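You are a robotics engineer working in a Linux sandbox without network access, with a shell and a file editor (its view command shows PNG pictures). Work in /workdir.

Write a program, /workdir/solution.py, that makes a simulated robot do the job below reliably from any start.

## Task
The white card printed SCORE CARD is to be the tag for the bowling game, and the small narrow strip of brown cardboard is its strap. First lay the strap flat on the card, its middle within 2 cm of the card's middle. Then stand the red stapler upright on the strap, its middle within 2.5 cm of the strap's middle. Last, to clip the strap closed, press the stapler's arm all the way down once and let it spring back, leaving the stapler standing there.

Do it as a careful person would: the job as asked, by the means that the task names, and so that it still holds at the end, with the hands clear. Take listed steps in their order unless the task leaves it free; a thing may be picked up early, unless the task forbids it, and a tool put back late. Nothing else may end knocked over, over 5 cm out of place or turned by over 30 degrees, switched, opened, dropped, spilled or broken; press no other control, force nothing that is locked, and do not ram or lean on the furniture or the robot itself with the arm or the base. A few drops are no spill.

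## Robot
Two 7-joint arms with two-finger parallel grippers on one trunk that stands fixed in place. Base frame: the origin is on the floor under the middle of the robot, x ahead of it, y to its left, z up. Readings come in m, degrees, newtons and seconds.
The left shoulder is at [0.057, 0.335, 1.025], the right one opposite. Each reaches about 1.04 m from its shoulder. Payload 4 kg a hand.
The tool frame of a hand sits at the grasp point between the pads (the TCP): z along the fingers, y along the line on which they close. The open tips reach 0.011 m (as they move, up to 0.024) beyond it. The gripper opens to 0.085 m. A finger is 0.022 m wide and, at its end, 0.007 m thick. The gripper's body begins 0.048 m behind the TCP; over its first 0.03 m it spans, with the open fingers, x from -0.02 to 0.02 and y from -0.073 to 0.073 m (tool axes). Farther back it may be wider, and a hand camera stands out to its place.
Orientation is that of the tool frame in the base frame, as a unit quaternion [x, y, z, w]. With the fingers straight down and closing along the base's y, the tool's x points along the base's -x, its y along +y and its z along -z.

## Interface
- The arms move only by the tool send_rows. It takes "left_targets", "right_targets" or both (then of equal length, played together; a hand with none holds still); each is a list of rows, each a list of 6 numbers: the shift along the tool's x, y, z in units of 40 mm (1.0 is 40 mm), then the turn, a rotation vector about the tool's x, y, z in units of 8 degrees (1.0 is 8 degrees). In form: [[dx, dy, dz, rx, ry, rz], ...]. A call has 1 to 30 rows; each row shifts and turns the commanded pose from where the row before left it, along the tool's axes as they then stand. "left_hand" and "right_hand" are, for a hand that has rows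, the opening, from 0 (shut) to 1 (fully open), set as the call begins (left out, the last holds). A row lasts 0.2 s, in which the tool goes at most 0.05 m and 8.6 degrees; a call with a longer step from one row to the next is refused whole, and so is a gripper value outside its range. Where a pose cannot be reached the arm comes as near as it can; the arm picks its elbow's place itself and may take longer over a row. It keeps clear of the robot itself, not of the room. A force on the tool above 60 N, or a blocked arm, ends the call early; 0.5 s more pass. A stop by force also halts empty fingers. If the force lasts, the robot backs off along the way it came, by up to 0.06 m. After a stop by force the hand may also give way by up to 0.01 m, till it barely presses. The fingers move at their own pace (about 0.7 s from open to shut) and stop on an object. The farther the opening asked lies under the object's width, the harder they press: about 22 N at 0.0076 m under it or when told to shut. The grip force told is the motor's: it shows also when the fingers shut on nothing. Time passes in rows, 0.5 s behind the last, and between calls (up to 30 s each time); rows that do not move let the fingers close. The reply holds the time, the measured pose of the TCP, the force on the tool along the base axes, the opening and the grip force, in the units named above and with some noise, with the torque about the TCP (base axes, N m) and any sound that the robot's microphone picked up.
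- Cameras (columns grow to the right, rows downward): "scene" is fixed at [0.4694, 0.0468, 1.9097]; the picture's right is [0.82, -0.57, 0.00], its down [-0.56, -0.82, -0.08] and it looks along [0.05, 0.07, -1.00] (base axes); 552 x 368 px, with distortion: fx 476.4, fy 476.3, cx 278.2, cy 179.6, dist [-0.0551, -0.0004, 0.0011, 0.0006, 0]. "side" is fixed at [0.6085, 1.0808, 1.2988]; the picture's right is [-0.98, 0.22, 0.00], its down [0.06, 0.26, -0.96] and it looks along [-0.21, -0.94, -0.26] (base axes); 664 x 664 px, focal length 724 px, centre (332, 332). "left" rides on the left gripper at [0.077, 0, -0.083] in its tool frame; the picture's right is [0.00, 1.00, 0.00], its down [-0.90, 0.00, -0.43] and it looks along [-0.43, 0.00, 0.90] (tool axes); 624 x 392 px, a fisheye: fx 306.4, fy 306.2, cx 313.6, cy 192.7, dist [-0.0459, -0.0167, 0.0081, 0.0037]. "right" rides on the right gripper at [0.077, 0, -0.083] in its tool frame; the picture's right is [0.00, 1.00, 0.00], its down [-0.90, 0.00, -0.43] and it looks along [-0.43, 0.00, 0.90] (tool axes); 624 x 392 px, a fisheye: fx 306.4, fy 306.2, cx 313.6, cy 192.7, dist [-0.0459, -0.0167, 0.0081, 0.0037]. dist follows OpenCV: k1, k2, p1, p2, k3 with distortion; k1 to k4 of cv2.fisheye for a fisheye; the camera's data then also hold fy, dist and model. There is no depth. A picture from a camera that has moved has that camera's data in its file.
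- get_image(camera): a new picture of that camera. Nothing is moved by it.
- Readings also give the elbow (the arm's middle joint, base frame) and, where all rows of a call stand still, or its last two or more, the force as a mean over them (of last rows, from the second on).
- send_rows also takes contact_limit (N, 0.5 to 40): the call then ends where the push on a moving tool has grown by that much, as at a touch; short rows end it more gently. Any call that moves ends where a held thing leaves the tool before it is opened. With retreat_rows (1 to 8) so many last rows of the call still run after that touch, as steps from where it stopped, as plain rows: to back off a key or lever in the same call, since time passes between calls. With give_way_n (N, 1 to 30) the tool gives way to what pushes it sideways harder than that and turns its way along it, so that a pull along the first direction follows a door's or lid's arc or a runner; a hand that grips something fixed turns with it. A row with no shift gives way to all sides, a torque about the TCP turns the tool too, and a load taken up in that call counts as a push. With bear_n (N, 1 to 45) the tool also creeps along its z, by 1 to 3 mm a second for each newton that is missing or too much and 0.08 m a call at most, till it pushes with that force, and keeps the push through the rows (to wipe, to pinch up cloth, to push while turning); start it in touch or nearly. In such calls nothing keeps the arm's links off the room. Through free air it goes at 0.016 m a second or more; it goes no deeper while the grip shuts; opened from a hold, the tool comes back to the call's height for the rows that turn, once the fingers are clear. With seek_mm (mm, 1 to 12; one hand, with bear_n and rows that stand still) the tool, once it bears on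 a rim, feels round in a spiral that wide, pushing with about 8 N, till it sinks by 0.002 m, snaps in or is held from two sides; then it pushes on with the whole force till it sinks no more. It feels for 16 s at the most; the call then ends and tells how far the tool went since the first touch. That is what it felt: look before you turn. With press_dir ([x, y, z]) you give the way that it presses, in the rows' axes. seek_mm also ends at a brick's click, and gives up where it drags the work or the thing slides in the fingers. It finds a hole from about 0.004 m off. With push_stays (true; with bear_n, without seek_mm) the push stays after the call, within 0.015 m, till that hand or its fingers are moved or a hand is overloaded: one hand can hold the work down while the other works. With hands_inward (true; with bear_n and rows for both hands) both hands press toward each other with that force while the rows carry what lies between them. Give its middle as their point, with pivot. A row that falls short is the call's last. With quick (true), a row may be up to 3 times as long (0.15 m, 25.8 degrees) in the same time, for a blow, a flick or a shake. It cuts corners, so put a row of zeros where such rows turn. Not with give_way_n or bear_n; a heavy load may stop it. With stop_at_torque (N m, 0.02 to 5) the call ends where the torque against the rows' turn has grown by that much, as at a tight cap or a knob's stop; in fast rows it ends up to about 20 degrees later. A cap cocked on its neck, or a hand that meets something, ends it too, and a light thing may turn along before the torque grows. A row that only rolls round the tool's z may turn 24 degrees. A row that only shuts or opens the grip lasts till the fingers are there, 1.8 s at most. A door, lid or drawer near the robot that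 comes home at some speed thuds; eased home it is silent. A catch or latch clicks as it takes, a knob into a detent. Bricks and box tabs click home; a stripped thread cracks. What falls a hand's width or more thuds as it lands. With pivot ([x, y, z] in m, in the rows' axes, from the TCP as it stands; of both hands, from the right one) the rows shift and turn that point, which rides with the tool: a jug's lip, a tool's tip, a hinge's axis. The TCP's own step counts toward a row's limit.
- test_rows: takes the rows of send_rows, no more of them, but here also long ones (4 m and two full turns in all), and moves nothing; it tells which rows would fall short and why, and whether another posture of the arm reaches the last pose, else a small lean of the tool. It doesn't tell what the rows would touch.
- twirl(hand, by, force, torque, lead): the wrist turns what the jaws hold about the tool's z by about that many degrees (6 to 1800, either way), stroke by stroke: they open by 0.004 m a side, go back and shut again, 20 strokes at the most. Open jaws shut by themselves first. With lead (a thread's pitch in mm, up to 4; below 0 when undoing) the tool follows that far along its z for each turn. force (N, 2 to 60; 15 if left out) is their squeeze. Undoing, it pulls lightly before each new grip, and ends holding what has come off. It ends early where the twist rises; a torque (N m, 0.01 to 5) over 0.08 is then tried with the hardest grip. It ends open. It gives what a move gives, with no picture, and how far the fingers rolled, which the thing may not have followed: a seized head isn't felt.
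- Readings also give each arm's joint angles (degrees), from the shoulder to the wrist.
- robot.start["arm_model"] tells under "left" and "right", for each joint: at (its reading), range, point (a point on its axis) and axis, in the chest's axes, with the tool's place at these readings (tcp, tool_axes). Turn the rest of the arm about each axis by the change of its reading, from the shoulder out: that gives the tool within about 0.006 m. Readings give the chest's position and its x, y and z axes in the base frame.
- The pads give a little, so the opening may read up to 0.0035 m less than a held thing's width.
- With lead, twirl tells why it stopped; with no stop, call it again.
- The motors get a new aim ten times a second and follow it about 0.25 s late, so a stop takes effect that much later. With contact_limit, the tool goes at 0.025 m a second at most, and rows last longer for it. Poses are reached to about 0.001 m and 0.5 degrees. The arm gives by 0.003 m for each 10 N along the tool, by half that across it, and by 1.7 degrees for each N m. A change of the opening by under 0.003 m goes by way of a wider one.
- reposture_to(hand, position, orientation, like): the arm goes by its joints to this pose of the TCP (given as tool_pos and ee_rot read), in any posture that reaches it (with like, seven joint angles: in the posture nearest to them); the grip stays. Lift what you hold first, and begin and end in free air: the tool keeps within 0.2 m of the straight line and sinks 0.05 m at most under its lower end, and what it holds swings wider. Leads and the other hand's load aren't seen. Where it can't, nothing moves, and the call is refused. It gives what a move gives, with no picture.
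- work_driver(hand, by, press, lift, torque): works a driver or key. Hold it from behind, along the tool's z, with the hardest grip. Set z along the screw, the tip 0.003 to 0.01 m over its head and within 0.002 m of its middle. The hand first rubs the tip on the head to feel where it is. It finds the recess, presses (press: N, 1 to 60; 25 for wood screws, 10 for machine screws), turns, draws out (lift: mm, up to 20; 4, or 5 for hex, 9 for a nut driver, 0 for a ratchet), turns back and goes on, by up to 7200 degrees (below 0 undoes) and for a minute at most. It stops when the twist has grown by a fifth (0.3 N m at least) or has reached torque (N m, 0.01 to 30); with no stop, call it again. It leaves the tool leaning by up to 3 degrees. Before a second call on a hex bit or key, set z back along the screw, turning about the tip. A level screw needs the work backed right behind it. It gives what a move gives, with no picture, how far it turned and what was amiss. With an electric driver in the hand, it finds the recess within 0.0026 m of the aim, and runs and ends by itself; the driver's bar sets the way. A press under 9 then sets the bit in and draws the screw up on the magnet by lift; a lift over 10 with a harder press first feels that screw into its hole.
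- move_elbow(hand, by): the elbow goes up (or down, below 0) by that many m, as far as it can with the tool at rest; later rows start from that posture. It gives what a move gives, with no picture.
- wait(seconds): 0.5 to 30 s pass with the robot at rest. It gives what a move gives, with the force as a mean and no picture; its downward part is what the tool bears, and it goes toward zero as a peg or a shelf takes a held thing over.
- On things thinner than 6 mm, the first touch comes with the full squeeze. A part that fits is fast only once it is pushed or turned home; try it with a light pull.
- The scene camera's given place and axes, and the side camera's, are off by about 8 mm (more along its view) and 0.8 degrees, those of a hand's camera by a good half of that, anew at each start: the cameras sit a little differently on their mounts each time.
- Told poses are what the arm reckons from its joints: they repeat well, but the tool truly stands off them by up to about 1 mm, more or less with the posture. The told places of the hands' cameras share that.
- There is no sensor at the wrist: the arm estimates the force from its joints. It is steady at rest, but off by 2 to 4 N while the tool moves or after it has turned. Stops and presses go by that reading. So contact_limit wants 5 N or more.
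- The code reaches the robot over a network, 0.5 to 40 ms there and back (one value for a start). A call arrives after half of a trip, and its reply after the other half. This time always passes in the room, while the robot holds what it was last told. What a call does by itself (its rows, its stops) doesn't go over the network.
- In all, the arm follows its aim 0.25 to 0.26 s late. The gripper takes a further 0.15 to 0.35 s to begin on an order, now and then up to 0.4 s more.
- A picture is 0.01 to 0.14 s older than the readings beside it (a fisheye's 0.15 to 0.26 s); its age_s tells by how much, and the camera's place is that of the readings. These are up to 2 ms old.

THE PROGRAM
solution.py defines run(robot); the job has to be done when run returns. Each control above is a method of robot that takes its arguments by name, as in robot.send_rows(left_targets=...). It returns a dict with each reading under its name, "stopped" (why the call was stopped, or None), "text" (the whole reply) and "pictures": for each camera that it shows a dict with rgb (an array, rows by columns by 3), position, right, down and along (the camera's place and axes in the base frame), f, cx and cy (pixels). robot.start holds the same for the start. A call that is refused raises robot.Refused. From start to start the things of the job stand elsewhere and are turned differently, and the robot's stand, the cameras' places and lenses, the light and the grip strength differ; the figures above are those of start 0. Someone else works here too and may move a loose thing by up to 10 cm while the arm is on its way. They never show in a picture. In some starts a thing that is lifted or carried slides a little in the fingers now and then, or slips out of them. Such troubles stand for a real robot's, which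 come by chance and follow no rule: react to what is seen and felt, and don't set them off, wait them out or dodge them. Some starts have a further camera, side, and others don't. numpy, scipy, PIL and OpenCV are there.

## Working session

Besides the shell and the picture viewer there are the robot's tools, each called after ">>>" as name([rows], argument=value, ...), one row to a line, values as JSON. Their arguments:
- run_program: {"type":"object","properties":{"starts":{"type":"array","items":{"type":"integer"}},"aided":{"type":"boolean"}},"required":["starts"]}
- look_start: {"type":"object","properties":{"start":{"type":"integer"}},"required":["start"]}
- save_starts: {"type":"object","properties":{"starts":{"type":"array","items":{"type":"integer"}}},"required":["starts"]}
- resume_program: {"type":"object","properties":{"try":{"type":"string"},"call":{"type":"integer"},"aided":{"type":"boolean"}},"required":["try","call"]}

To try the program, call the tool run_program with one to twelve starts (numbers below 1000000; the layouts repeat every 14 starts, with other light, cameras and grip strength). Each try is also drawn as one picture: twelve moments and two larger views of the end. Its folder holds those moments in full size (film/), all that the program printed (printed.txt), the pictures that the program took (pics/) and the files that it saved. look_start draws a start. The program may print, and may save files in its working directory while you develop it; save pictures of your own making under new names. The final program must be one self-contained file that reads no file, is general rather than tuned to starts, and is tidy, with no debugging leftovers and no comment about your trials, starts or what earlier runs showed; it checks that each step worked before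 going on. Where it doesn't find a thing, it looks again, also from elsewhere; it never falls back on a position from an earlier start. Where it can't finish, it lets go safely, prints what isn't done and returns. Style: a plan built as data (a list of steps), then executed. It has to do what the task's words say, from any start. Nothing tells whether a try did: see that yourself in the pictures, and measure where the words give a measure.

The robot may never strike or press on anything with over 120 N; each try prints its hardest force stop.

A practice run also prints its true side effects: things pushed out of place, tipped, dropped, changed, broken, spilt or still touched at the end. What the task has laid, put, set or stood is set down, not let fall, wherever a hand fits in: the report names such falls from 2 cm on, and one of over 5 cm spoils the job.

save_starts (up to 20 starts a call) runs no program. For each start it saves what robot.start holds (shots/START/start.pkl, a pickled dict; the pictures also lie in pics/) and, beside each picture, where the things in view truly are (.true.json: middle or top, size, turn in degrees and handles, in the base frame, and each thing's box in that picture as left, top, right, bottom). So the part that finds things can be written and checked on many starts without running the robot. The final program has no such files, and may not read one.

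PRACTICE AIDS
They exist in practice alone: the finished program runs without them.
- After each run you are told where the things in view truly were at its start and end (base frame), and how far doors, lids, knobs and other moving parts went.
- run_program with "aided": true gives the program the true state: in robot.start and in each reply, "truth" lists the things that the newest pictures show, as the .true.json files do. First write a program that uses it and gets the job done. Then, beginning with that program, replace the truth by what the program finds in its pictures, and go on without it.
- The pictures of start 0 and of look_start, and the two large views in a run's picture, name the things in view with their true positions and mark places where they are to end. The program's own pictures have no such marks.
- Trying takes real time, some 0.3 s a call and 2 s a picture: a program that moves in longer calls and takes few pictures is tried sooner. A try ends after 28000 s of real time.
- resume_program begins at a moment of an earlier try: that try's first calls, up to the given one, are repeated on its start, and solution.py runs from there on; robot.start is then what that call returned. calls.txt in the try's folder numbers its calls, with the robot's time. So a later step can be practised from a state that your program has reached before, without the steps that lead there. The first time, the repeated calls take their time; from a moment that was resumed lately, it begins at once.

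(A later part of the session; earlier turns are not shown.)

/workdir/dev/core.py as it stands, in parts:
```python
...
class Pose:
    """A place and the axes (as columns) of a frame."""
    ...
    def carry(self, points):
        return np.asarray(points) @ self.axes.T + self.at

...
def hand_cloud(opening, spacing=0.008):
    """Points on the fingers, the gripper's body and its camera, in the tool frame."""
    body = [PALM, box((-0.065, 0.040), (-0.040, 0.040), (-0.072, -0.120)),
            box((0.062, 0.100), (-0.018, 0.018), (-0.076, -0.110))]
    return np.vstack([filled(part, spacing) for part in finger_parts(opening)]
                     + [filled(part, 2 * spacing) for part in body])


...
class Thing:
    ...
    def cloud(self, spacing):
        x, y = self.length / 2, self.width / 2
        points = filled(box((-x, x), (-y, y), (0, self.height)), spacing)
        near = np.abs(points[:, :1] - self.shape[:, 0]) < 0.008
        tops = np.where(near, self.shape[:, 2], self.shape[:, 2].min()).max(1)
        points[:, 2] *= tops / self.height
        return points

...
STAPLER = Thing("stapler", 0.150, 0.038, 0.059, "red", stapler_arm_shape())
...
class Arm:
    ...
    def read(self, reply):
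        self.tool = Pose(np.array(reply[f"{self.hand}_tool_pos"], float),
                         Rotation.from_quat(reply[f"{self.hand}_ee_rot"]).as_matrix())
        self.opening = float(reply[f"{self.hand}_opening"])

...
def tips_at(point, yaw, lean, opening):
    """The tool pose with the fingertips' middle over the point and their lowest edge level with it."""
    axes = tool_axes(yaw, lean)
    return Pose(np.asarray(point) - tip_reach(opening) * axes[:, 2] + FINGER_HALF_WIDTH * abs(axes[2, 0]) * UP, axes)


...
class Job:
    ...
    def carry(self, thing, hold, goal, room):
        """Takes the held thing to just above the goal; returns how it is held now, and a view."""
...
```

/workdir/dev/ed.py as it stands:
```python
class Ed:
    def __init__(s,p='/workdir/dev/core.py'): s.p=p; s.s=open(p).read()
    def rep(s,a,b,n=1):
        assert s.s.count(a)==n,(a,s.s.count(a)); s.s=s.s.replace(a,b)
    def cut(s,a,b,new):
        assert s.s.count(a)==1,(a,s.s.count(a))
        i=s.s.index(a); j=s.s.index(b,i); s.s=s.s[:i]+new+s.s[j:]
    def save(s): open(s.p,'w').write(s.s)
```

```bash
cd /workdir && sed -n 420,820p dev/core.py
```

```text
def spot(thing, view, centre, half_size, floor):
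    """Everything in the view that has the thing's colour and outline, the best first."""
    found = []
    for contrast, guess in likely_places(thing, view, centre, half_size, floor):
        sighting = fit_either_way(thing, guess, [view])
        merit = contrast + sighting.agreement * sighting.in_view
        if merit > 0.9 and sighting.agreement > 0.55:
            found.append((merit, sighting))
    return [sighting for _, sighting in sorted(found, key=lambda entry: -entry[0])]


# ---------------------------------------------------------------- moving

class Trouble(Exception):
    """Something did not go as planned; the step is taken up again from a fresh look."""


def between(start, end, step, turn=6.0):
    """Evenly spaced poses after start, up to end."""
    rotation = Rotation.from_matrix(start.axes.T @ end.axes).as_rotvec()
    count = int(max(np.linalg.norm(end.at - start.at) / step, np.degrees(np.linalg.norm(rotation)) / turn)) + 1
    return [Pose(start.at + share * (end.at - start.at), start.axes @ Rotation.from_rotvec(share * rotation).as_matrix())
            for share in np.arange(1, count + 1) / count]


def row(start, end):
    change = start.inverse() @ end
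    turn = np.degrees(Rotation.from_matrix(change.axes).as_rotvec())
    return [*(change.at / 0.04).tolist(), *(turn / 8).tolist()]


class Arm:
    """One arm with its gripper and camera. aim is the commanded pose, tool the measured one."""

    def __init__(self, robot, hand):
        self.robot, self.hand = robot, hand
        self.shoulder = np.array([0.057, 0.335 * SIDE[hand], 1.025])
        self.mount_error, self.mount_agreement = np.zeros(6), 0.0
        self.parked = False
        self.read(robot.start)
        self.aim = self.tool

    def read(self, reply):
        self.tool = Pose(np.array(reply[f"{self.hand}_tool_pos"], float),
                         Rotation.from_quat(reply[f"{self.hand}_ee_rot"]).as_matrix())
        self.opening = float(reply[f"{self.hand}_opening"])

    @property
    def tip_height(self):
        tips = self.tool.carry(box((-FINGER_HALF_WIDTH, FINGER_HALF_WIDTH), [0], [tip_reach(self.opening)]))
        return float(tips[:, 2].min())

    def strain(self, tool, reach=EASY_REACH):
        """A cost for holding the tool so; infinite beyond the arm's reach."""
        x, y, z = tool.at - WRIST_TO_TCP * tool.axes[:, 2] - self.shoulder
        distance = (x * x + y * y + z * z) ** 0.5
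        twist = abs(wrap(tool.yaw - np.degrees(np.arctan2(y, x))))
        if not 0.30 < distance < reach or twist > 115:
            return np.inf
        return 300 * max(distance - 0.70, 0) + 0.2 * max(twist - 55, 0)

    def eased(self, tool):
        """The pose, leant out as far as it takes to bring it within reach."""
        leant = [tool.nudged([0, 0, 0, 0, lean, 0]) for lean in range(0, 31, 3)]
        return next((pose for pose in leant if np.isfinite(self.strain(pose))), tool)

    def move(self, poses, step=0.04, opening=None, touch=None, rest=0):
        """Goes through the poses. With touch (N), stops at that push and tells whether it did."""
        path = [self.aim]
        for pose in poses:
            path += between(path[-1], pose, step)
        path += path[-1:] * rest
        options = {} if touch is None else {"contact_limit": touch}
        if opening is not None:
            options[f"{self.hand}_hand"] = float(min(opening / WIDE_OPEN, 1))
        self.parked = False
        for first in range(0, len(path) - 1, 30):
            part = path[first:first + 31]
            reply = self.robot.send_rows(**{f"{self.hand}_targets": list(map(row, part, part[1:]))}, **options)
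            self.read(reply)
            fell_short = "out of reach" in reply["text"]
            self.aim = self.tool if reply["stopped"] or fell_short else part[-1]
            if fell_short:
                raise Trouble("the arm fell short of a pose")
            if reply["stopped"]:
                if touch is None:
                    raise Trouble(reply["stopped"])
                return True
        return False

    def move_gently(self, pose, rest=0):
        if self.move([pose], step=0.005, touch=8, rest=rest):
            raise Trouble("the hand met something")

    def feel_down(self, depth):
        """Sinks slowly till something is felt, by depth at the most; tells whether it was."""
        return self.move([self.aim.shifted(-depth * UP)], step=0.0015, touch=6)

    def is_held_up(self, depth):
        """Aims that much deeper; tells whether something firm kept the tool from following."""
        height = self.tool.at[2]
        stopped = self.move([self.aim.shifted(-depth * UP)], step=0.002, touch=30)
        return stopped or height - self.tool.at[2] < 0.15 * depth

    def rise_to(self, tip_height):
        """Straight up, slowly at first, and leaning out only where the reach runs out."""
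        rise = tip_height - self.tip_height
        if rise > 0.002:
            start = self.aim.at_height(self.tool.at[2])
            stages = [height for height in (0.003, 0.008, 0.018, 0.04, 0.07) if height < rise] + [rise]
            self.move([self.eased(start.shifted(height * UP)) for height in stages])

    def set_fingers(self, opening):
        self.move([], opening=opening, rest=1)

    def park(self, bench):
        """To the arm's own side, the elbow up and the wrist in the middle of its range."""
        place = self.shoulder + [0.34, 0.10 * SIDE[self.hand], bench + 0.27 - self.shoulder[2]]
        reply = self.robot.reposture_to(
            hand=self.hand, position=place.tolist(), like=[-18, 0, 0, 90, 0, 80, 15],
            orientation=Rotation.from_matrix(tool_axes(0, 12)).as_quat().tolist())
        self.read(reply)
        self.aim, self.parked = self.tool, not reply["stopped"]

    def look_between_fingers(self):
        picture = self.robot.get_image(camera=self.hand)["pictures"][self.hand]
        if self.mount_agreement < 0.9 and self.opening > WIDE_OPEN - 0.002:
            error, agreement = measure_mount(picture, self.tool, self.opening)
            if agreement > max(self.mount_agreement, 0.6):
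                self.mount_error, self.mount_agreement = error, agreement
        return View(picture, self.mount_error).without([self.tool.carry(PALM)])

    def past_fingers(self, view):
        return view.without([self.tool.carry(part) for part in finger_parts(self.opening)])

    def look(self):
        return self.past_fingers(self.look_between_fingers())

    def look_at(self, point, aside=0.0):
        """Takes a picture of a point on the bench from above, with the fingers out of the way."""
        yaw = np.degrees(np.arctan2(*(point - self.shoulder)[1::-1]))
        for lean in range(25, 56, 5):
            axes = tool_axes(yaw, lean)
            back = LOOK_HEIGHT * np.tan(np.radians(lean - 15))
            camera = level_pose(point, yaw).carry([-back, aside, LOOK_HEIGHT])
            pose = Pose(camera - axes @ CAMERA_ON_TOOL, axes)
            if np.isfinite(self.strain(pose)):
                self.move([pose], opening=WIDE_OPEN, rest=2 if self.opening > 0.08 else 5)
                return self.look()
        return None


# ---------------------------------------------------------------- free room

class Surroundings:
    """What stands on the bench: all the space that no view shows bare bench behind."""

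    CELL = 0.005
    AMPLE = 0.03

    def __init__(self, views, bench, places):
        centre = np.mean([view.camera.at for view in views], 0)
        grid = top_down(centre, 0.5, self.CELL, bench + 0.010)
        masks = [self.bare_bench(view, places[CARD]) for view in views]

        def seen_through(points):
            return np.any([sample(mask, view.project(points)) > 0.7 for view, mask in zip(views, masks)], 0)

        bare = seen_through(grid)
        self.grid, self.top, self.card = grid, self.bench_top(bare), places[CARD]
        brown = np.max([sample(view.colours["brown"] * view.clear, view.project(grid - 0.007 * UP))
                        for view in views], 0)
        self.cardboard = cv2.morphologyEx((brown > 0.3).astype(np.uint8), cv2.MORPH_OPEN, disc(3))
        past_front_edge = np.logical_or.accumulate(self.top, 0)
        taken = ~bare & past_front_edge & (cv2.dilate(self.top, disc(13)) > 0)
        known = STAPLER.distance(places[STAPLER], grid) < 0.010
        feet = cv2.morphologyEx((taken & ~known).astype(np.uint8), cv2.MORPH_OPEN, np.ones((4, 4), np.uint8))
        columns = (cv2.dilate(feet, np.ones((7, 7), np.uint8)) > 0) & ~known
        columns[0, 0] = True  # so that there is a column to look at on an empty bench too
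        levels = np.arange(0, 0.095, self.CELL)
        cells = grid[columns][:, None] + levels[:, None] * UP
        heights = np.full(bare.shape, -1.0)
        heights[columns] = np.where(seen_through(cells), -1.0, levels).max(1)
        heights = cv2.morphologyEx(heights, cv2.MORPH_OPEN, np.ones((3, 3), np.uint8))
        solid = cells[levels <= heights[columns][:, None]]
        self.fixed = cKDTree(solid)
        self.everything = cKDTree(np.vstack([solid, places[STAPLER].carry(STAPLER.cloud(0.004))]))

    @staticmethod
    def bare_bench(view, card):
        """Specks and lines count as bench, but not the wood-like gleams on a thing."""
        other = (view.colours["wood"] < 0.5) * (1 - view.cover(card.carry(CARD.shape * 1.08)))
        for operation, size in ((cv2.MORPH_CLOSE, 5), (cv2.MORPH_OPEN, 11), (cv2.MORPH_CLOSE, 21)):
            other = cv2.morphologyEx(other, operation, disc(size))
        return (1 - other) * view.clear

    @staticmethod
    def bench_top(bare):
        _, labels = cv2.connectedComponents(cv2.erode(bare.astype(np.uint8), disc(11)))
        largest = labels == 1 + np.argmax(np.bincount(labels.ravel(), minlength=2)[1:])
        top = np.zeros(bare.shape, np.uint8)
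        if largest.any():
            cv2.fillConvexPoly(top, cv2.convexHull(cv2.findNonZero(largest.astype(np.uint8))), 1)
        return cv2.dilate(top, disc(7))

    def cells(self, points):
        return tuple(np.clip((points - self.grid[0, 0])[..., :2] / self.CELL, 0, len(self.grid) - 1).astype(int).T)

    def over_bench(self, points):
        return bool(np.all(self.top[self.cells(points)]))

    def over_cardboard(self, points):
        return bool(np.any(self.cardboard[self.cells(points)]))

    def gaps(self, points, moving):
        """The room round each of the points while that thing is being moved."""
        tree = self.fixed if moving is STAPLER else self.everything
        return np.minimum(tree.query(points, distance_upper_bound=self.AMPLE)[0], self.AMPLE)

    def gap(self, points, moving):
        return self.gaps(points, moving).min()

    def crowding(self, points, moving):
        """A cost that grows as the room round the points runs out, and on with each point that has none."""
        gaps = self.gaps(points, moving)
        return (max(0.016 - gaps.min(), 0) * 500) ** 2 + 2 * np.sum(gaps < self.CELL)

    def card_bars(self, strap, grip):
        """Whether a fingertip would come down on the card, too high for a strap that lies beside it."""
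        x, y, z = FINGER_HALF_WIDTH, grip.opening / 2 + 0.007, tip_reach(grip.opening)
        soles = (strap @ grip.tool).carry(filled(box((-x, x), (-y, y), (z, z)), 0.003))
        return CARD.distance(self.card, soles.mean(0)) > 0 and CARD.distance(self.card, soles).min() < 0.002


Grip = namedtuple("Grip", "tool opening cost")


def tips_at(point, yaw, lean, opening):
    """The tool pose with the fingertips' middle over the point and their lowest edge level with it."""
    axes = tool_axes(yaw, lean)
    return Pose(np.asarray(point) - tip_reach(opening) * axes[:, 2] + FINGER_HALF_WIDTH * abs(axes[2, 0]) * UP, axes)


@lru_cache(maxsize=None)
def grips_on(thing):
    """Ways to take the thing across its width, as tool poses in its own frame."""
    spans = [(0.018, 0.0, 0), (0.010, 0.0, 3), (0.011, 0.003, 5), (0.011, -0.003, 5)]
    off_middle_cost = 400 if thing is STAPLER else 250
    grips = []
    for turn, lean, along, (spare, aside, cost) in product((0, 180), LEANS, np.linspace(-0.03, 0.03, 7), spans):
        opening = thing.width + spare
        cost += 0.1 * lean + 0.4 * max(lean - 30, 0) + off_middle_cost * abs(along)
        tool = tips_at([along, aside, 0], turn, lean, opening)
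        x, _, z = tool.inverse().carry(thing.shape).T
        if np.all((np.abs(x) > 0.02) | (z > -GRIP_DEPTH)):
            grips.append(Grip(tool, opening, cost))
    return grips


Transfer = namedtuple("Transfer", "cost grip goal")


def plan_transfer(arm, thing, place, goals, room=None, grips=None):
    """The grip and the goal, among (cost, pose) pairs, that suit the arm's reach and the room best."""
    def crowding(pose, grip):
        return room.crowding((pose @ grip.tool).carry(hand_cloud(grip.opening)), thing) if room else 0

    headroom = WATCH_HEIGHTS[0] * UP
    options = []
    for grip in grips_on(thing) if grips is None else grips:
        cost = grip.cost + arm.strain((place @ grip.tool).shifted(headroom))
        if np.isfinite(cost):
            cost += crowding(place, grip)
            options += [Transfer(cost + extra + 0.03 * abs(wrap(goal.yaw - place.yaw))
                                 + arm.strain((goal @ grip.tool).shifted(headroom)), grip, goal)
                        for extra, goal in goals]
    best = Transfer(np.inf, None, None)
    for option in sorted(options, key=lambda option: option.cost)[:1500]:
        if option.cost >= best.cost:
            break
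        cost = option.cost + crowding(option.goal, option.grip)
        if cost < best.cost:
            best = option._replace(cost=cost)
    return best


def plan_route(arm, room, thing, start, goal, hold):
    """Tool poses that lift the thing and take it round, or else over, what is in its way; none if it can't be."""
    cloud = np.vstack([hold.carry(hand_cloud(thing.width, 0.018)), thing.cloud(0.015)])
    detours = np.array([radius * heading(yaw) for radius in (0.07, 0.15) for yaw in range(0, 360, 45)])
    for height, berth in product(CARRY_HEIGHTS, BERTHS):
        z = max(min(start.at[2], goal.at[2]) + height, start.at[2])
        first, last = start.at_height(z), goal.at_height(z)
        end_gaps = {end: room.gap(end.carry(cloud), thing) - 0.002 for end in (first, last)}
        if np.isinf(arm.strain(first @ hold, FULL_REACH) + arm.strain(last @ hold, FULL_REACH)):
            break

        def has_room(pose):
            near_ends = (gap + 0.3 * max(apart(pose, end) - 0.08, 0) for end, gap in end_gaps.items())
            return room.gap(pose.carry(cloud), thing) >= min(berth, *near_ends)

        @lru_cache(maxsize=None)
        def is_free(leg_start, leg_end):
            return all(map(has_room, between(leg_start, leg_end, 0.012)))

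        def stops_near(end):
            stops = [end.shifted(detour) for detour in detours]
            return [end] + [stop for stop in stops if np.isfinite(arm.strain(stop @ hold))
                            and room.over_bench(stop.at + 0.3 * detours)]

        routes = [(first, out, back, last) for out, back in product(stops_near(first), stops_near(last))]
        for route in sorted(routes, key=lambda route: sum(map(apart, route, route[1:])) + 0.01 * len(set(route))):
            if all(map(is_free, route, route[1:])):
                return [pose @ hold for pose in dict.fromkeys(route)]
    return []


# ---------------------------------------------------------------- the job

class Job:
    """What is known of the bench, and the steps' actions and checks."""

    def __init__(self, robot):
        self.robot = robot
        self.arms = [Arm(robot, hand) for hand in HANDS]
        self.bench, self.bench_measured = USUAL_BENCH_HEIGHT, False
        self.places = {}
        self.load, self.grip_width = None, 0.0
        self.put_down = set()
        self.stapler_set_aside = self.pressed = self.sprung_back = False

    # -- finding things

    def use(self, arm):
        """Makes it the working arm, with the other one out of its way."""
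        if arm is not self.arm and not self.arm.parked:
            self.arm.park(self.bench)
        self.arm = arm

    def floor_under(self, thing, point):
        return self.bench + sum(other.height for other in STACK[:STACK.index(thing)]
                                if other in self.places and other.distance(self.places[other], point) == 0)

    def seen_from_afar(self, thing, picture):
        return spot(thing, View(picture), BENCH_MIDDLE, 0.57, self.bench)

    def leads(self, thing):
        """Points worth a close look: where it was last, what the fixed cameras show, the whole bench."""
        if thing in self.places:
            yield self.places.pop(thing).at
        if not self.arm.parked:
            self.arm.park(self.bench)
        for camera in ("scene", "side"):
            if camera in self.robot.start["pictures"]:
                picture = self.robot.get_image(camera=camera)["pictures"][camera]
                yield from (sighting.pose.at for sighting in self.seen_from_afar(thing, picture)[:2])
        for y, x in product((0.32, 0.11, -0.11, -0.32), (-0.15, 0.10)):
            yield np.array([BENCH_MIDDLE[0] + x, BENCH_MIDDLE[1] + y, self.bench])

    def inspect(self, thing):
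        """Finds the thing and measures its pose from three close views, which it returns."""
        for lead in self.leads(thing):
            if abs(lead[1] - self.arm.shoulder[1]) > 0.65:
                self.use(min(self.arms, key=lambda arm: abs(lead[1] - arm.shoulder[1])))
            for _ in range(3):
                view = self.arm.look_at(lead)
                found = spot(thing, view, lead, 0.24, self.floor_under(thing, lead)) if view else []
                if not found:
                    break
                centred, lead = np.linalg.norm(found[0].pose.at - lead) < 0.045, found[0].pose.at
                if not centred:
                    continue
                views = [view, *filter(None, (self.arm.look_at(lead, aside) for aside in (-0.11, 0.11)))]
                spread = (0.02, 0.02, 0.004 if self.bench_measured else 0.02, 0, 0, 15)
                sighting = fit_either_way(thing, found[0].pose, views, spread)
                if sighting.agreement > 0.72:
                    if not self.bench_measured:
                        self.bench, self.bench_measured = float(sighting.pose.at[2]), True
                    self.places[thing] = sighting.pose.at_height(self.floor_under(thing, sighting.pose.at))
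                    return views
        raise Trouble(f"the {thing.name} is nowhere to be seen")

    def follow(self, thing, views):
        """Brings a flat thing's place up to date from views taken for something else."""
        place = self.places[thing]
        sighting = fit_thing(thing, place, views)
        if sighting.in_view > 0.3 and sighting.agreement > 0.6:
            self.places[thing] = sighting.pose
            return True
        for other in spot(thing, views[0], place.at, 0.18, self.bench):
            if other.agreement > 0.8 and other.in_view > 0.6:
                self.places[thing] = other.pose.at_height(self.floor_under(thing, other.pose.at))
                return True
        return sighting.in_view <= 0.3

    # -- taking, carrying and setting down

    def choose_arm(self, thing, goals, room=None):
```

```bash
cd /workdir && sed -n 820,1250p dev/core.py
```

```text
    def choose_arm(self, thing, goals, room=None):
        """Takes the arm that suits the transfer best; tells whether that meant a change of arms."""
        before, reluctance = self.arm, 10 if room else 1
        self.use(min(self.arms, key=lambda arm: (plan_transfer(arm, thing, self.places[thing], goals, room).cost
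                                                 + reluctance * (arm is not before), arm is not before)))
        return self.arm is not before

    def survey_with_best_arm(self, thing, goals, survey):
        """Surveys with the arm that reaches best, and anew with the other if the room suits that one better."""
        self.choose_arm(thing, goals())
        room = survey()
        return survey() if self.choose_arm(thing, goals(room), room) else room

    def in_hand(self, thing, expected, sag):
        """Measures the held thing, which may have sunk by sag; returns the tool's pose in its frame and a view."""
        arm = self.arm
        if not -0.009 < arm.opening - thing.width < 0.003:
            raise Trouble(f"the fingers are not shut squarely on the {thing.name}")
        view = arm.look_between_fingers()
        sighting = fit_thing(thing, expected, [view], (0.02, 0.003, sag, 0, 0, 3), (40, 20, 10, 6))
        if sighting.agreement < 0.45:
            raise Trouble(f"the {thing.name} does not lie well in the fingers")
        self.places[thing] = sighting.pose
        return sighting.pose.inverse() @ arm.tool, arm.past_fingers(view)

    def approach(self, thing, grip, heights):
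        """Sinks in stages to just over the grip's pose, and looks each time that nothing has been moved."""
        arm = self.arm
        over = (self.places[thing] @ grip.tool).at_height(self.bench + SAFE_HEIGHT + tip_reach(0))
        arm.move([arm.eased(over)], opening=grip.opening, rest=3)
        for height in heights:
            before = dict(self.places)
            arm.move_gently((before[thing] @ grip.tool).shifted(height * UP), rest=1)
            view = arm.look()
            sighting = fit_thing(thing, before[thing], [view], (0.01, 0.01, 0, 0, 0, 2), (24, 12, 6))
            if sighting.agreement < 0.55 or apart(sighting.pose, before[thing]) > 0.008:
                raise Trouble(f"the {thing.name} is no longer where it was")
            if sighting.in_view > 0.8:
                self.places[thing] = sighting.pose
            if thing is not STAPLER:
                self.follow(STAPLER, [view])
                if apart(self.places[STAPLER], before[STAPLER]) > 0.02:
                    raise Trouble("the stapler is no longer where it was")
        arm.move([(self.places[thing] @ grip.tool).shifted(heights[-1] * UP)])
        return self.places[thing]

    def touch_down(self, place):
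        arm = self.arm
        if not arm.feel_down(arm.tip_height - place.at[2] + 0.016) or arm.tip_height > place.at[2] + 0.008:
            raise Trouble("the fingertips did not come down where they should")

    def take(self, thing, grip):
        """Brings the fingertips down to the bench on both sides of the thing and shuts them."""
        arm, place = self.arm, self.approach(thing, grip, WATCH_HEIGHTS)
        self.touch_down(place)
        if thing is STRAP and CARD.distance(self.places[CARD], place.at) > STRAP.length / 2:
            self.bench = arm.tip_height
        if thing is STAPLER:
            arm.move([arm.aim.shifted((tip_reach(thing.width) - tip_reach(grip.opening)) * UP)])
        self.load = thing
        self.put_down.discard(thing)
        self.pressed = self.sprung_back = False
        arm.set_fingers(0)
        self.grip_width = arm.opening
        hold, _ = self.in_hand(thing, place, 0)
        if apart(self.places[thing], place) > 0.012:
            raise Trouble(f"the {thing.name} is not held where it should be")
        return hold

    def grip_has_changed(self):
        return self.arm.opening < self.grip_width - 0.0015

    def carry(self, thing, hold, goal, room):
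        """Takes the held thing to just above the goal; returns how it is held now, and a view."""
        arm = self.arm
        route = plan_route(arm, room, thing, self.places[thing], goal, hold)
        if not route:
            raise Trouble(f"there is no free way for the {thing.name}")
        try:
            arm.move(route[:1], step=0.008)
            for stop in chain(*(between(*leg, STRETCH, 30) for leg in zip(route, route[1:]))):
                if self.grip_has_changed():
                    break
                arm.move([stop], step=0.015)
        finally:
            now = arm.tool @ hold.inverse()
            self.places[thing] = level_pose(now.at, now.yaw)
        hold, view = self.in_hand(thing, self.places[thing], thing.height / 3)
        if self.grip_has_changed():
            raise Trouble(f"the {thing.name} slid in the fingers")
        return hold, view

    def set_down(self, thing, hold, goal, opening):
        arm = self.arm
        arm.move([goal.at_height(max(self.places[thing].at[2], goal.at[2] + HOVER)) @ hold], step=0.01)
        if not arm.move([goal.shifted(0.010 * UP) @ hold], step=0.005, touch=6):
            arm.feel_down(0.028)
        self.let_go(opening)
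        self.places[thing] = goal
        self.put_down.add(thing)

    def let_go(self, opening):
        self.arm.set_fingers(opening)
        self.load = None
        self.arm.rise_to(self.bench + SAFE_HEIGHT)

    def deliver(self, thing, transfer, room, base):
        """Moves the thing onto the base, and goes after the base if that is moved meanwhile."""
        on_base = self.places[base].inverse() @ transfer.goal
        home, opening = self.places[thing], transfer.grip.opening
        hold = self.take(thing, transfer.grip)
        stop = self.viewpoint(transfer.goal, hold, room) if thing is STAPLER else transfer.goal
        for _ in range(5):
            hold, view = self.carry(thing, hold, stop, room)
            in_sight = [self.follow(flat, [view]) for flat in dict.fromkeys((CARD, base))]
            goal = self.places[base] @ on_base
            hand = (goal @ hold).carry(hand_cloud(opening))
            moved_too_tight = apart(goal, transfer.goal) > 0.01 and (
                room.gap(np.vstack([hand, goal.carry(STAPLER.cloud(0.01))]), thing) < 0.008
                or np.isinf(self.arm.strain(goal.shifted((thing.height + HOVER) * UP) @ hold)))
            if not all(in_sight) or moved_too_tight or (base is STRAP and not self.strap_is_laid()):
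                break
            if apart(goal, self.places[thing]) < 0.012:
                self.set_down(thing, hold, goal, opening)
                return
            stop = goal
        hold, _ = self.carry(thing, hold, home, room)
        self.set_down(thing, hold, home, opening)
        raise Trouble(f"the {base.name} is no longer where it was")

    def viewpoint(self, goal, hold, room):
        """A stop beside the goal, from which the held stapler does not hide the strap."""
        cloud = np.vstack([hold.carry(hand_cloud(STAPLER.width)), STAPLER.cloud(0.01)]) + CARRY_HEIGHTS[0] * UP
        stops = [goal @ level_pose([0, aside, 0], 0) for aside in (-0.075, 0.075)]
        stops = [stop for stop in stops if room.gap(stop.carry(cloud), STAPLER) >= 0.022
                 and room.over_bench(stop.at) and np.isfinite(self.arm.strain(stop.shifted(0.04 * UP) @ hold))]
        return min(stops, key=lambda stop: apart(stop, self.places[STAPLER]), default=goal)

    def intrusion(self, stapler):
        """How far a stapler that stands there is too near the strap's straight way to the card."""
        way = np.linspace(self.places[STRAP].at, self.places[CARD].at, 40)
        return max(0.13 - np.linalg.norm(way - stapler.at, axis=1).min(), 0)

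    def plan_aside(self, thing, near, distances, margins, room, grips=None):
        """A transfer to a free spot that lies near one thing's place and keeps these margins to others."""
        place, cloud, goals = self.places[thing], thing.cloud(0.012), []
        for distance, way in product(distances, range(0, 360, 30)):
            goal = place.shifted(distance * heading(way)).at_height(self.bench)
            points = goal.carry(cloud)
            if room.over_bench(goal.carry(0.8 * cloud)) and all(
                    other.distance(self.places[other], points).min() > margin for other, margin in margins.items()):
                cost = 40 * apart(goal, self.places[near]) + room.crowding(points, thing)
                if thing is STAPLER:
                    cost += 100 * self.intrusion(goal) + 8 * room.over_cardboard(points)
                goals.append((cost, goal))
        transfer = plan_transfer(self.arm, thing, place, goals, room, grips)
        if transfer.grip is None:
            raise Trouble(f"there is no free spot for the {thing.name}")
        return transfer

    def move_stapler_aside(self, near=STAPLER):
        self.choose_arm(STAPLER, [(0, self.places[STAPLER])])
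        room = Surroundings(self.inspect(STAPLER), self.bench, self.places)
        _, grip, goal = self.plan_aside(STAPLER, near, (0.06, 0.10, 0.14, 0.19), {CARD: 0.04, STRAP: 0.07}, room)
        hold, _ = self.carry(STAPLER, self.take(STAPLER, grip), goal, room)
        self.set_down(STAPLER, hold, goal, grip.opening)
        self.stapler_set_aside = True

    def slide_strap_aside(self, room):
        """Draws the strap away from the card's edge under the shut fingertips."""
        pushes = [Grip(tips_at([along, 0, STRAP.height], turn, lean, 0), 0, 0.1 * lean + 250 * abs(along))
                  for turn, lean, along in product((0, 180), LEANS, (-0.02, 0, 0.02))]
        _, push, goal = self.plan_aside(STRAP, STRAP, (0.025, 0.04, 0.055), {CARD: 0.018}, room, pushes)
        arm, place = self.arm, self.approach(STRAP, push, WATCH_HEIGHTS)
        self.touch_down(place)
        bearing = arm.aim.shifted((self.bench - 0.003 - arm.tip_height) * UP)
        arm.move([bearing, bearing.shifted((goal.at - place.at) * [1, 1, 0])], step=0.004)
        self.places[STRAP] = goal

    def stapler_covers(self, thing):
        return (STAPLER in self.places and thing in self.places
                and STAPLER.distance(self.places[STAPLER], self.places[thing].at) < 0.025)

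    def recover(self):
        """Sets down whatever is still held and lifts the hand clear.

        A stapler that has slid hangs by its sprung arm, so it is lowered only as far as it was seen to hang.
        """
        arm = self.arm
        if self.load is not None:
            at = self.places[self.load].at
            drop = at[2] - self.floor_under(self.load, at)
            if arm.opening > self.load.width / 2:
                arm.feel_down(max(drop + (-0.001 if self.grip_has_changed() else 0.012), 0))
                if drop > 0.005:
                    self.put_down.add(self.load)
            self.let_go(arm.opening + 0.014)
        arm.rise_to(self.bench + SAFE_HEIGHT)

    # -- the steps

    def find_things(self):
        for arm in self.arms:
            if not arm.parked:
                arm.park(self.bench)
        picture = self.robot.get_image(camera="scene")["pictures"]["scene"]
        for thing in (CARD, STAPLER, STRAP):
            if thing not in self.places:
                found = self.seen_from_afar(thing, picture)
                if found:
                    self.places[thing] = found[0].pose
                else:
                    self.inspect(thing)

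    def things_are_found(self):
        return len(self.places) == 3

    def strap_goals(self, room=None):
        """The card's middle at every turn; best wholly on the card and with room for the stapler."""
        card, goals = self.places[CARD], []
        later = np.vstack([STAPLER.cloud(0.01) * [1.12, 1, 1], tips_at(np.zeros(3), 0, 0, 0.05).carry(hand_cloud(0.05))])
        for turn in range(0, 360, 12):
            goal = card @ level_pose(CARD.height * UP, turn)
            overhang = CARD.distance(card, goal.carry(STRAP.shape)).max()
            cost = 500 * overhang + 0.03 * abs(wrap(goal.yaw - self.places[STAPLER].yaw, 180))
            cost += min(arm.strain((goal @ tips_at([0.03, 0, 0.08], way, lean, 0))) + 0.3 * lean
                        for arm, way, lean in product(self.arms, (0, 180), range(0, 41, 8)))
            goals.append((cost + (room.crowding(goal.carry(later), STAPLER) if room else 0), goal))
        return goals

    def survey_for_strap(self):
        views = self.inspect(CARD) + self.inspect(STRAP)
        for view in views[::3]:
            found = spot(STAPLER, view, view.camera.at, 0.24, self.bench)
            if found and found[0].in_view > 0.6 and found[0].agreement > 0.75:
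                self.places[STAPLER] = fit_either_way(STAPLER, found[0].pose, views).pose
        return Surroundings(views, self.bench, self.places)

    def stapler_hinders(self, transfer, room):
        """Whether the hand would touch the stapler at either end, or have to lift the strap high over it."""
        place, (_, grip, goal) = self.places[STRAP], transfer
        hand = np.vstack([(pose @ grip.tool).carry(hand_cloud(grip.opening)) for pose in (place, goal)])
        if room.gap(hand, STRAP) < min(0.004, room.gap(hand, STAPLER)):
            return True
        if self.stapler_set_aside or not self.intrusion(self.places[STAPLER]):
            return False
        route = plan_route(self.arm, room, STRAP, place, goal, grip.tool)
        return not route or route[0].at[2] - (place @ grip.tool).at[2] > 0.05

    def lay_strap(self):
        if self.stapler_covers(CARD) or self.stapler_covers(STRAP):
            self.move_stapler_aside()
        room = self.survey_with_best_arm(STRAP, self.strap_goals, self.survey_for_strap)
        place = self.places[STRAP]
        grips = [grip._replace(cost=grip.cost + 25 * room.card_bars(place, grip)) for grip in grips_on(STRAP)]
        transfer = plan_transfer(self.arm, STRAP, place, self.strap_goals(room), room, grips)
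        if transfer.grip is None:
            raise Trouble("the strap cannot be brought to the card with this arm")
        off_card = CARD.distance(self.places[CARD], place.carry(STRAP.cloud(0.004) * [0.97, 0.88, 0])) > 0
        if self.stapler_hinders(transfer, room):
            self.move_stapler_aside()
        elif room.card_bars(place, transfer.grip) and off_card.all():
            self.slide_strap_aside(room)
        else:
            self.deliver(STRAP, transfer, room, CARD)
            self.inspect_strap_on_card()

    def inspect_strap_on_card(self):
        views = self.inspect(STRAP)
        if not self.follow(CARD, views):
            self.inspect(CARD)
        return views

    def margin(self):
        """What is kept in hand on the task's measures while things may still shift."""
        return 0.001 if self.pressed else 0.006

    def strap_is_laid(self):
        return (self.things_are_found() and STRAP in self.put_down
                and apart(self.places[STRAP], self.places[CARD]) < 0.020 - self.margin())

    def stapler_goals(self, room=None):
        """Along the strap, set back a little so that the strap also bears the spot that is pressed."""
        goals = [self.places[STRAP] @ level_pose(STRAP.height * UP, turn) @ level_pose([-0.007, 0, 0], 0)
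                 for turn in (0, 180)]
        return [(room.crowding(goal.carry(STAPLER.cloud(0.01)), STAPLER) if room else 0, goal) for goal in goals]

    def survey_for_stapler(self):
        views = self.inspect_strap_on_card()
        if not self.strap_is_laid():
            raise Trouble("the strap is no longer on the card's middle")
        return Surroundings(views + self.inspect(STAPLER), self.bench, self.places)

    def stand_stapler(self):
        if self.stapler_covers(STRAP):
            self.move_stapler_aside()
        room = self.survey_with_best_arm(STAPLER, self.stapler_goals, self.survey_for_stapler)
        transfer = plan_transfer(self.arm, STAPLER, self.places[STAPLER], self.stapler_goals(room), room)
        if transfer.grip is None:
            self.move_stapler_aside(near=CARD)
        else:
            self.deliver(STAPLER, transfer, room, STRAP)
            self.inspect_stack()

    def inspect_stack(self):
        """Measures stapler and card; the strap is still between them if it shows nowhere else."""
        views = self.inspect(STAPLER)
        if not self.follow(CARD, views[:1]):
            self.inspect(CARD)
        self.follow(STRAP, views[:1])
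        return views

    def stapler_stands(self):
        if not self.strap_is_laid() or STAPLER not in self.put_down:
            return False
        along, across, _ = (self.places[STRAP].inverse() @ self.places[STAPLER]).at
        return np.hypot(along, across) < 0.025 - self.margin() and abs(across) < 0.014 - self.margin()

    def press_stapler(self):
        """One stroke with the shut fingertips, along the arc of the stapler's arm and into its stop."""
        def strokes(arm):
            for turn, lean in product((0, 180), range(4, 45, 5)):
                edge_to_middle = FINGER_HALF_WIDTH * tool_axes(turn, lean)[0, 0]
                tool = tips_at(PRESS_TOP + [edge_to_middle, 0, 0], turn, lean, 0)
                yield arm.strain((self.places[STAPLER] @ tool).shifted(HOVER * UP)) + 0.1 * lean, tool

        self.use(min(self.arms, key=lambda arm: min(cost for cost, _ in strokes(arm)) + 3 * (arm is not self.arm)))
        arm = self.arm
        if arm.mount_agreement == 0:
            self.inspect_stack()
        cost, tool = min(strokes(arm), key=lambda stroke: stroke[0])
        if np.isinf(cost):
            raise Trouble("the stapler's arm is out of reach")
        place = self.approach(STAPLER, Grip(tool, 0, cost), (HOVER,))
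        top = place @ tool
        bottom = top.shifted(place.axes @ (PRESS_BOTTOM - PRESS_TOP))
        is_firm = arm.move([top.shifted(0.004 * UP), top, bottom, bottom.shifted(-0.009 * UP)], step=0.002, touch=35)
        is_firm = is_firm or arm.is_held_up(0.008) or arm.is_held_up(0.008)
        self.pressed = is_firm and abs(place.at[2] + PRESS_BOTTOM[2] - arm.tip_height) < 0.007
        arm.move([bottom.at_height(max(bottom.at[2], arm.aim.at[2])), top, top.shifted(HOVER * UP)], step=0.004)
        arm.rise_to(self.bench + SAFE_HEIGHT)
        if not self.pressed:
            self.inspect_stack()

    def check_stapler(self):
        """The stapler's outline only fits with its arm up."""
        self.inspect_stack()
        self.sprung_back = True

    def clear_hands(self):
        for arm in self.arms:
            if not arm.parked:
                arm.park(self.bench)


Step = namedtuple("Step", "name action is_done tries")


def build_plan(job):
    return [Step("find the card, the strap and the stapler", job.find_things, job.things_are_found, 3),
            Step("lay the strap on the card", job.lay_strap, job.strap_is_laid, 10),
            Step("stand the stapler on the strap", job.stand_stapler, job.stapler_stands, 10),
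            Step("press the stapler's arm down", job.press_stapler, lambda: job.pressed, 4),
            Step("see that the arm has sprung back", job.check_stapler, lambda: job.sprung_back, 2),
            Step("take the hands clear", job.clear_hands, lambda: all(arm.parked for arm in job.arms), 2)]


def execute(plan, job):
    """Always works on the first step that does not hold, so a step that came undone is made good."""
    tries_left = {step.name: step.tries for step in plan}
    while True:
        step = next((step for step in plan if not step.is_done()), None)
        if step is None or tries_left[step.name] == 0:
            return
        tries_left[step.name] -= 1
        for action in (step.action, job.recover):
            try:
                action()
            except (Trouble, job.robot.Refused) as trouble:
                print(f"While trying to {step.name}: {trouble}")


def run(robot):
    job = Job(robot)
    plan = build_plan(job)
    execute(plan, job)
    execute(plan[-1:], job)
    undone = [step.name for step in plan if not step.is_done()]
    print("Not done: " + "; ".join(undone) if undone else "The job is done.")
```

```bash
cd /workdir && python - <<'EOF'
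import sys
sys.path.insert(0,'dev')
from ed import Ed
e=Ed()
e.rep('''    return [Pose(start.at + share * (end.at - start.at), start.axes @ Rotation.from_rotvec(share * rotation).as_matrix())
            for share in np.arange(1, count + 1) / count]''',
'''    return [Pose(start.at + share * (end.at - start.at),
                 start.axes @ Rotation.from_rotvec(share * rotation).as_matrix())
            for share in np.arange(1, count + 1) / count]''')
e.rep('''        later = np.vstack([STAPLER.cloud(0.01) * [1.12, 1, 1], tips_at(np.zeros(3), 0, 0, 0.05).carry(hand_cloud(0.05))])
''','''        hand = tips_at(np.zeros(3), 0, 0, 0.05).carry(hand_cloud(0.05))
        later = np.vstack([STAPLER.cloud(0.01) * [1.12, 1, 1], hand])
''')
e.save()
EOF
awk 'length>120{print FILENAME": "FNR": "length}' dev/core.py
python - <<'EOF'
import ast,re,collections
src=open('/workdir/dev/core.py').read()
t=ast.parse(src)
names=set()
for n in ast.walk(t):
    if isinstance(n,(ast.FunctionDef,ast.ClassDef)): names.add(n.name)
    elif isinstance(n,ast.Name) and isinstance(n.ctx,ast.Store): names.add(n.id)
    elif isinstance(n,ast.Attribute) and isinstance(n.ctx,ast.Store): names.add(n.attr)
    elif isinstance(n,ast.alias): names.add(n.asname or n.name)
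    elif isinstance(n,ast.arg): names.add(n.arg)
for nm in sorted(names):
    c=len(re.findall(r'\b'+re.escape(nm)+r'\b',src))
    if c<2: print('once:',nm)
print([w for w in ('open(','truth','pickle','start ','trial') if w in src])
EOF
cp dev/core.py solution.py && python -c "import solution" && echo ok
```

```text
once: __matmul__
once: tilt
['start ', 'trial']
ok
```

```bash
cd /workdir && grep -n "tilt" dev/harness.py dev/core.py; grep -n "trial\|start " dev/core.py | head -20
```

```text
dev/harness.py:10:def _ps(p): return f'{np.round(p.at*1000,1)} yaw {p.yaw:.1f} tilt {p.tilt:.1f}'
dev/harness.py:19:            elif (o is None and t['name'] in _N.values()) or (o is not None and (o['centre']!=t['centre'] or o.get('tilt')!=t.get('tilt'))): L('      TRUE',t['name'],t['centre'],t.get('yaw'),t.get('tilt'))
dev/core.py:77:    def tilt(self):
321:        def misses(trial):
322:            moved = guess.nudged(trial * spread)
323:            return np.concatenate([trial] + [((view.project(moved.carry(points)) - edges) * normals).sum(1)
531:            start = self.aim.at_height(self.tool.at[2])
```

```bash
cd /workdir && python - <<'EOF'
import sys
sys.path.insert(0,'dev')
from ed import Ed
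e=Ed()
e.rep('''
    @property
    def tilt(self):
        return float(np.degrees(np.arccos(np.clip(self.axes[2, 2], -1, 1))))
''','')
e.save()
EOF
sed -i 's/tilt {p.tilt:.1f}/tilt {np.degrees(np.arccos(np.clip(p.axes[2,2],-1,1))):.1f}/' dev/harness.py
sed -n 70,82p dev/core.py; cp dev/core.py solution.py && python -c "import solution" && echo ok
```

```text
        return self @ Pose(np.asarray(change[:3], float), turn)

    @property
    def yaw(self):
        return float(np.degrees(np.arctan2(self.axes[1, 0], self.axes[0, 0])))


def level_pose(at, yaw):
    return Pose(np.array(at, float), Rotation.from_euler("z", yaw, degrees=True).as_matrix())


def heading(yaw):
    return level_pose(np.zeros(3), yaw).axes[:, 0]
ok
```

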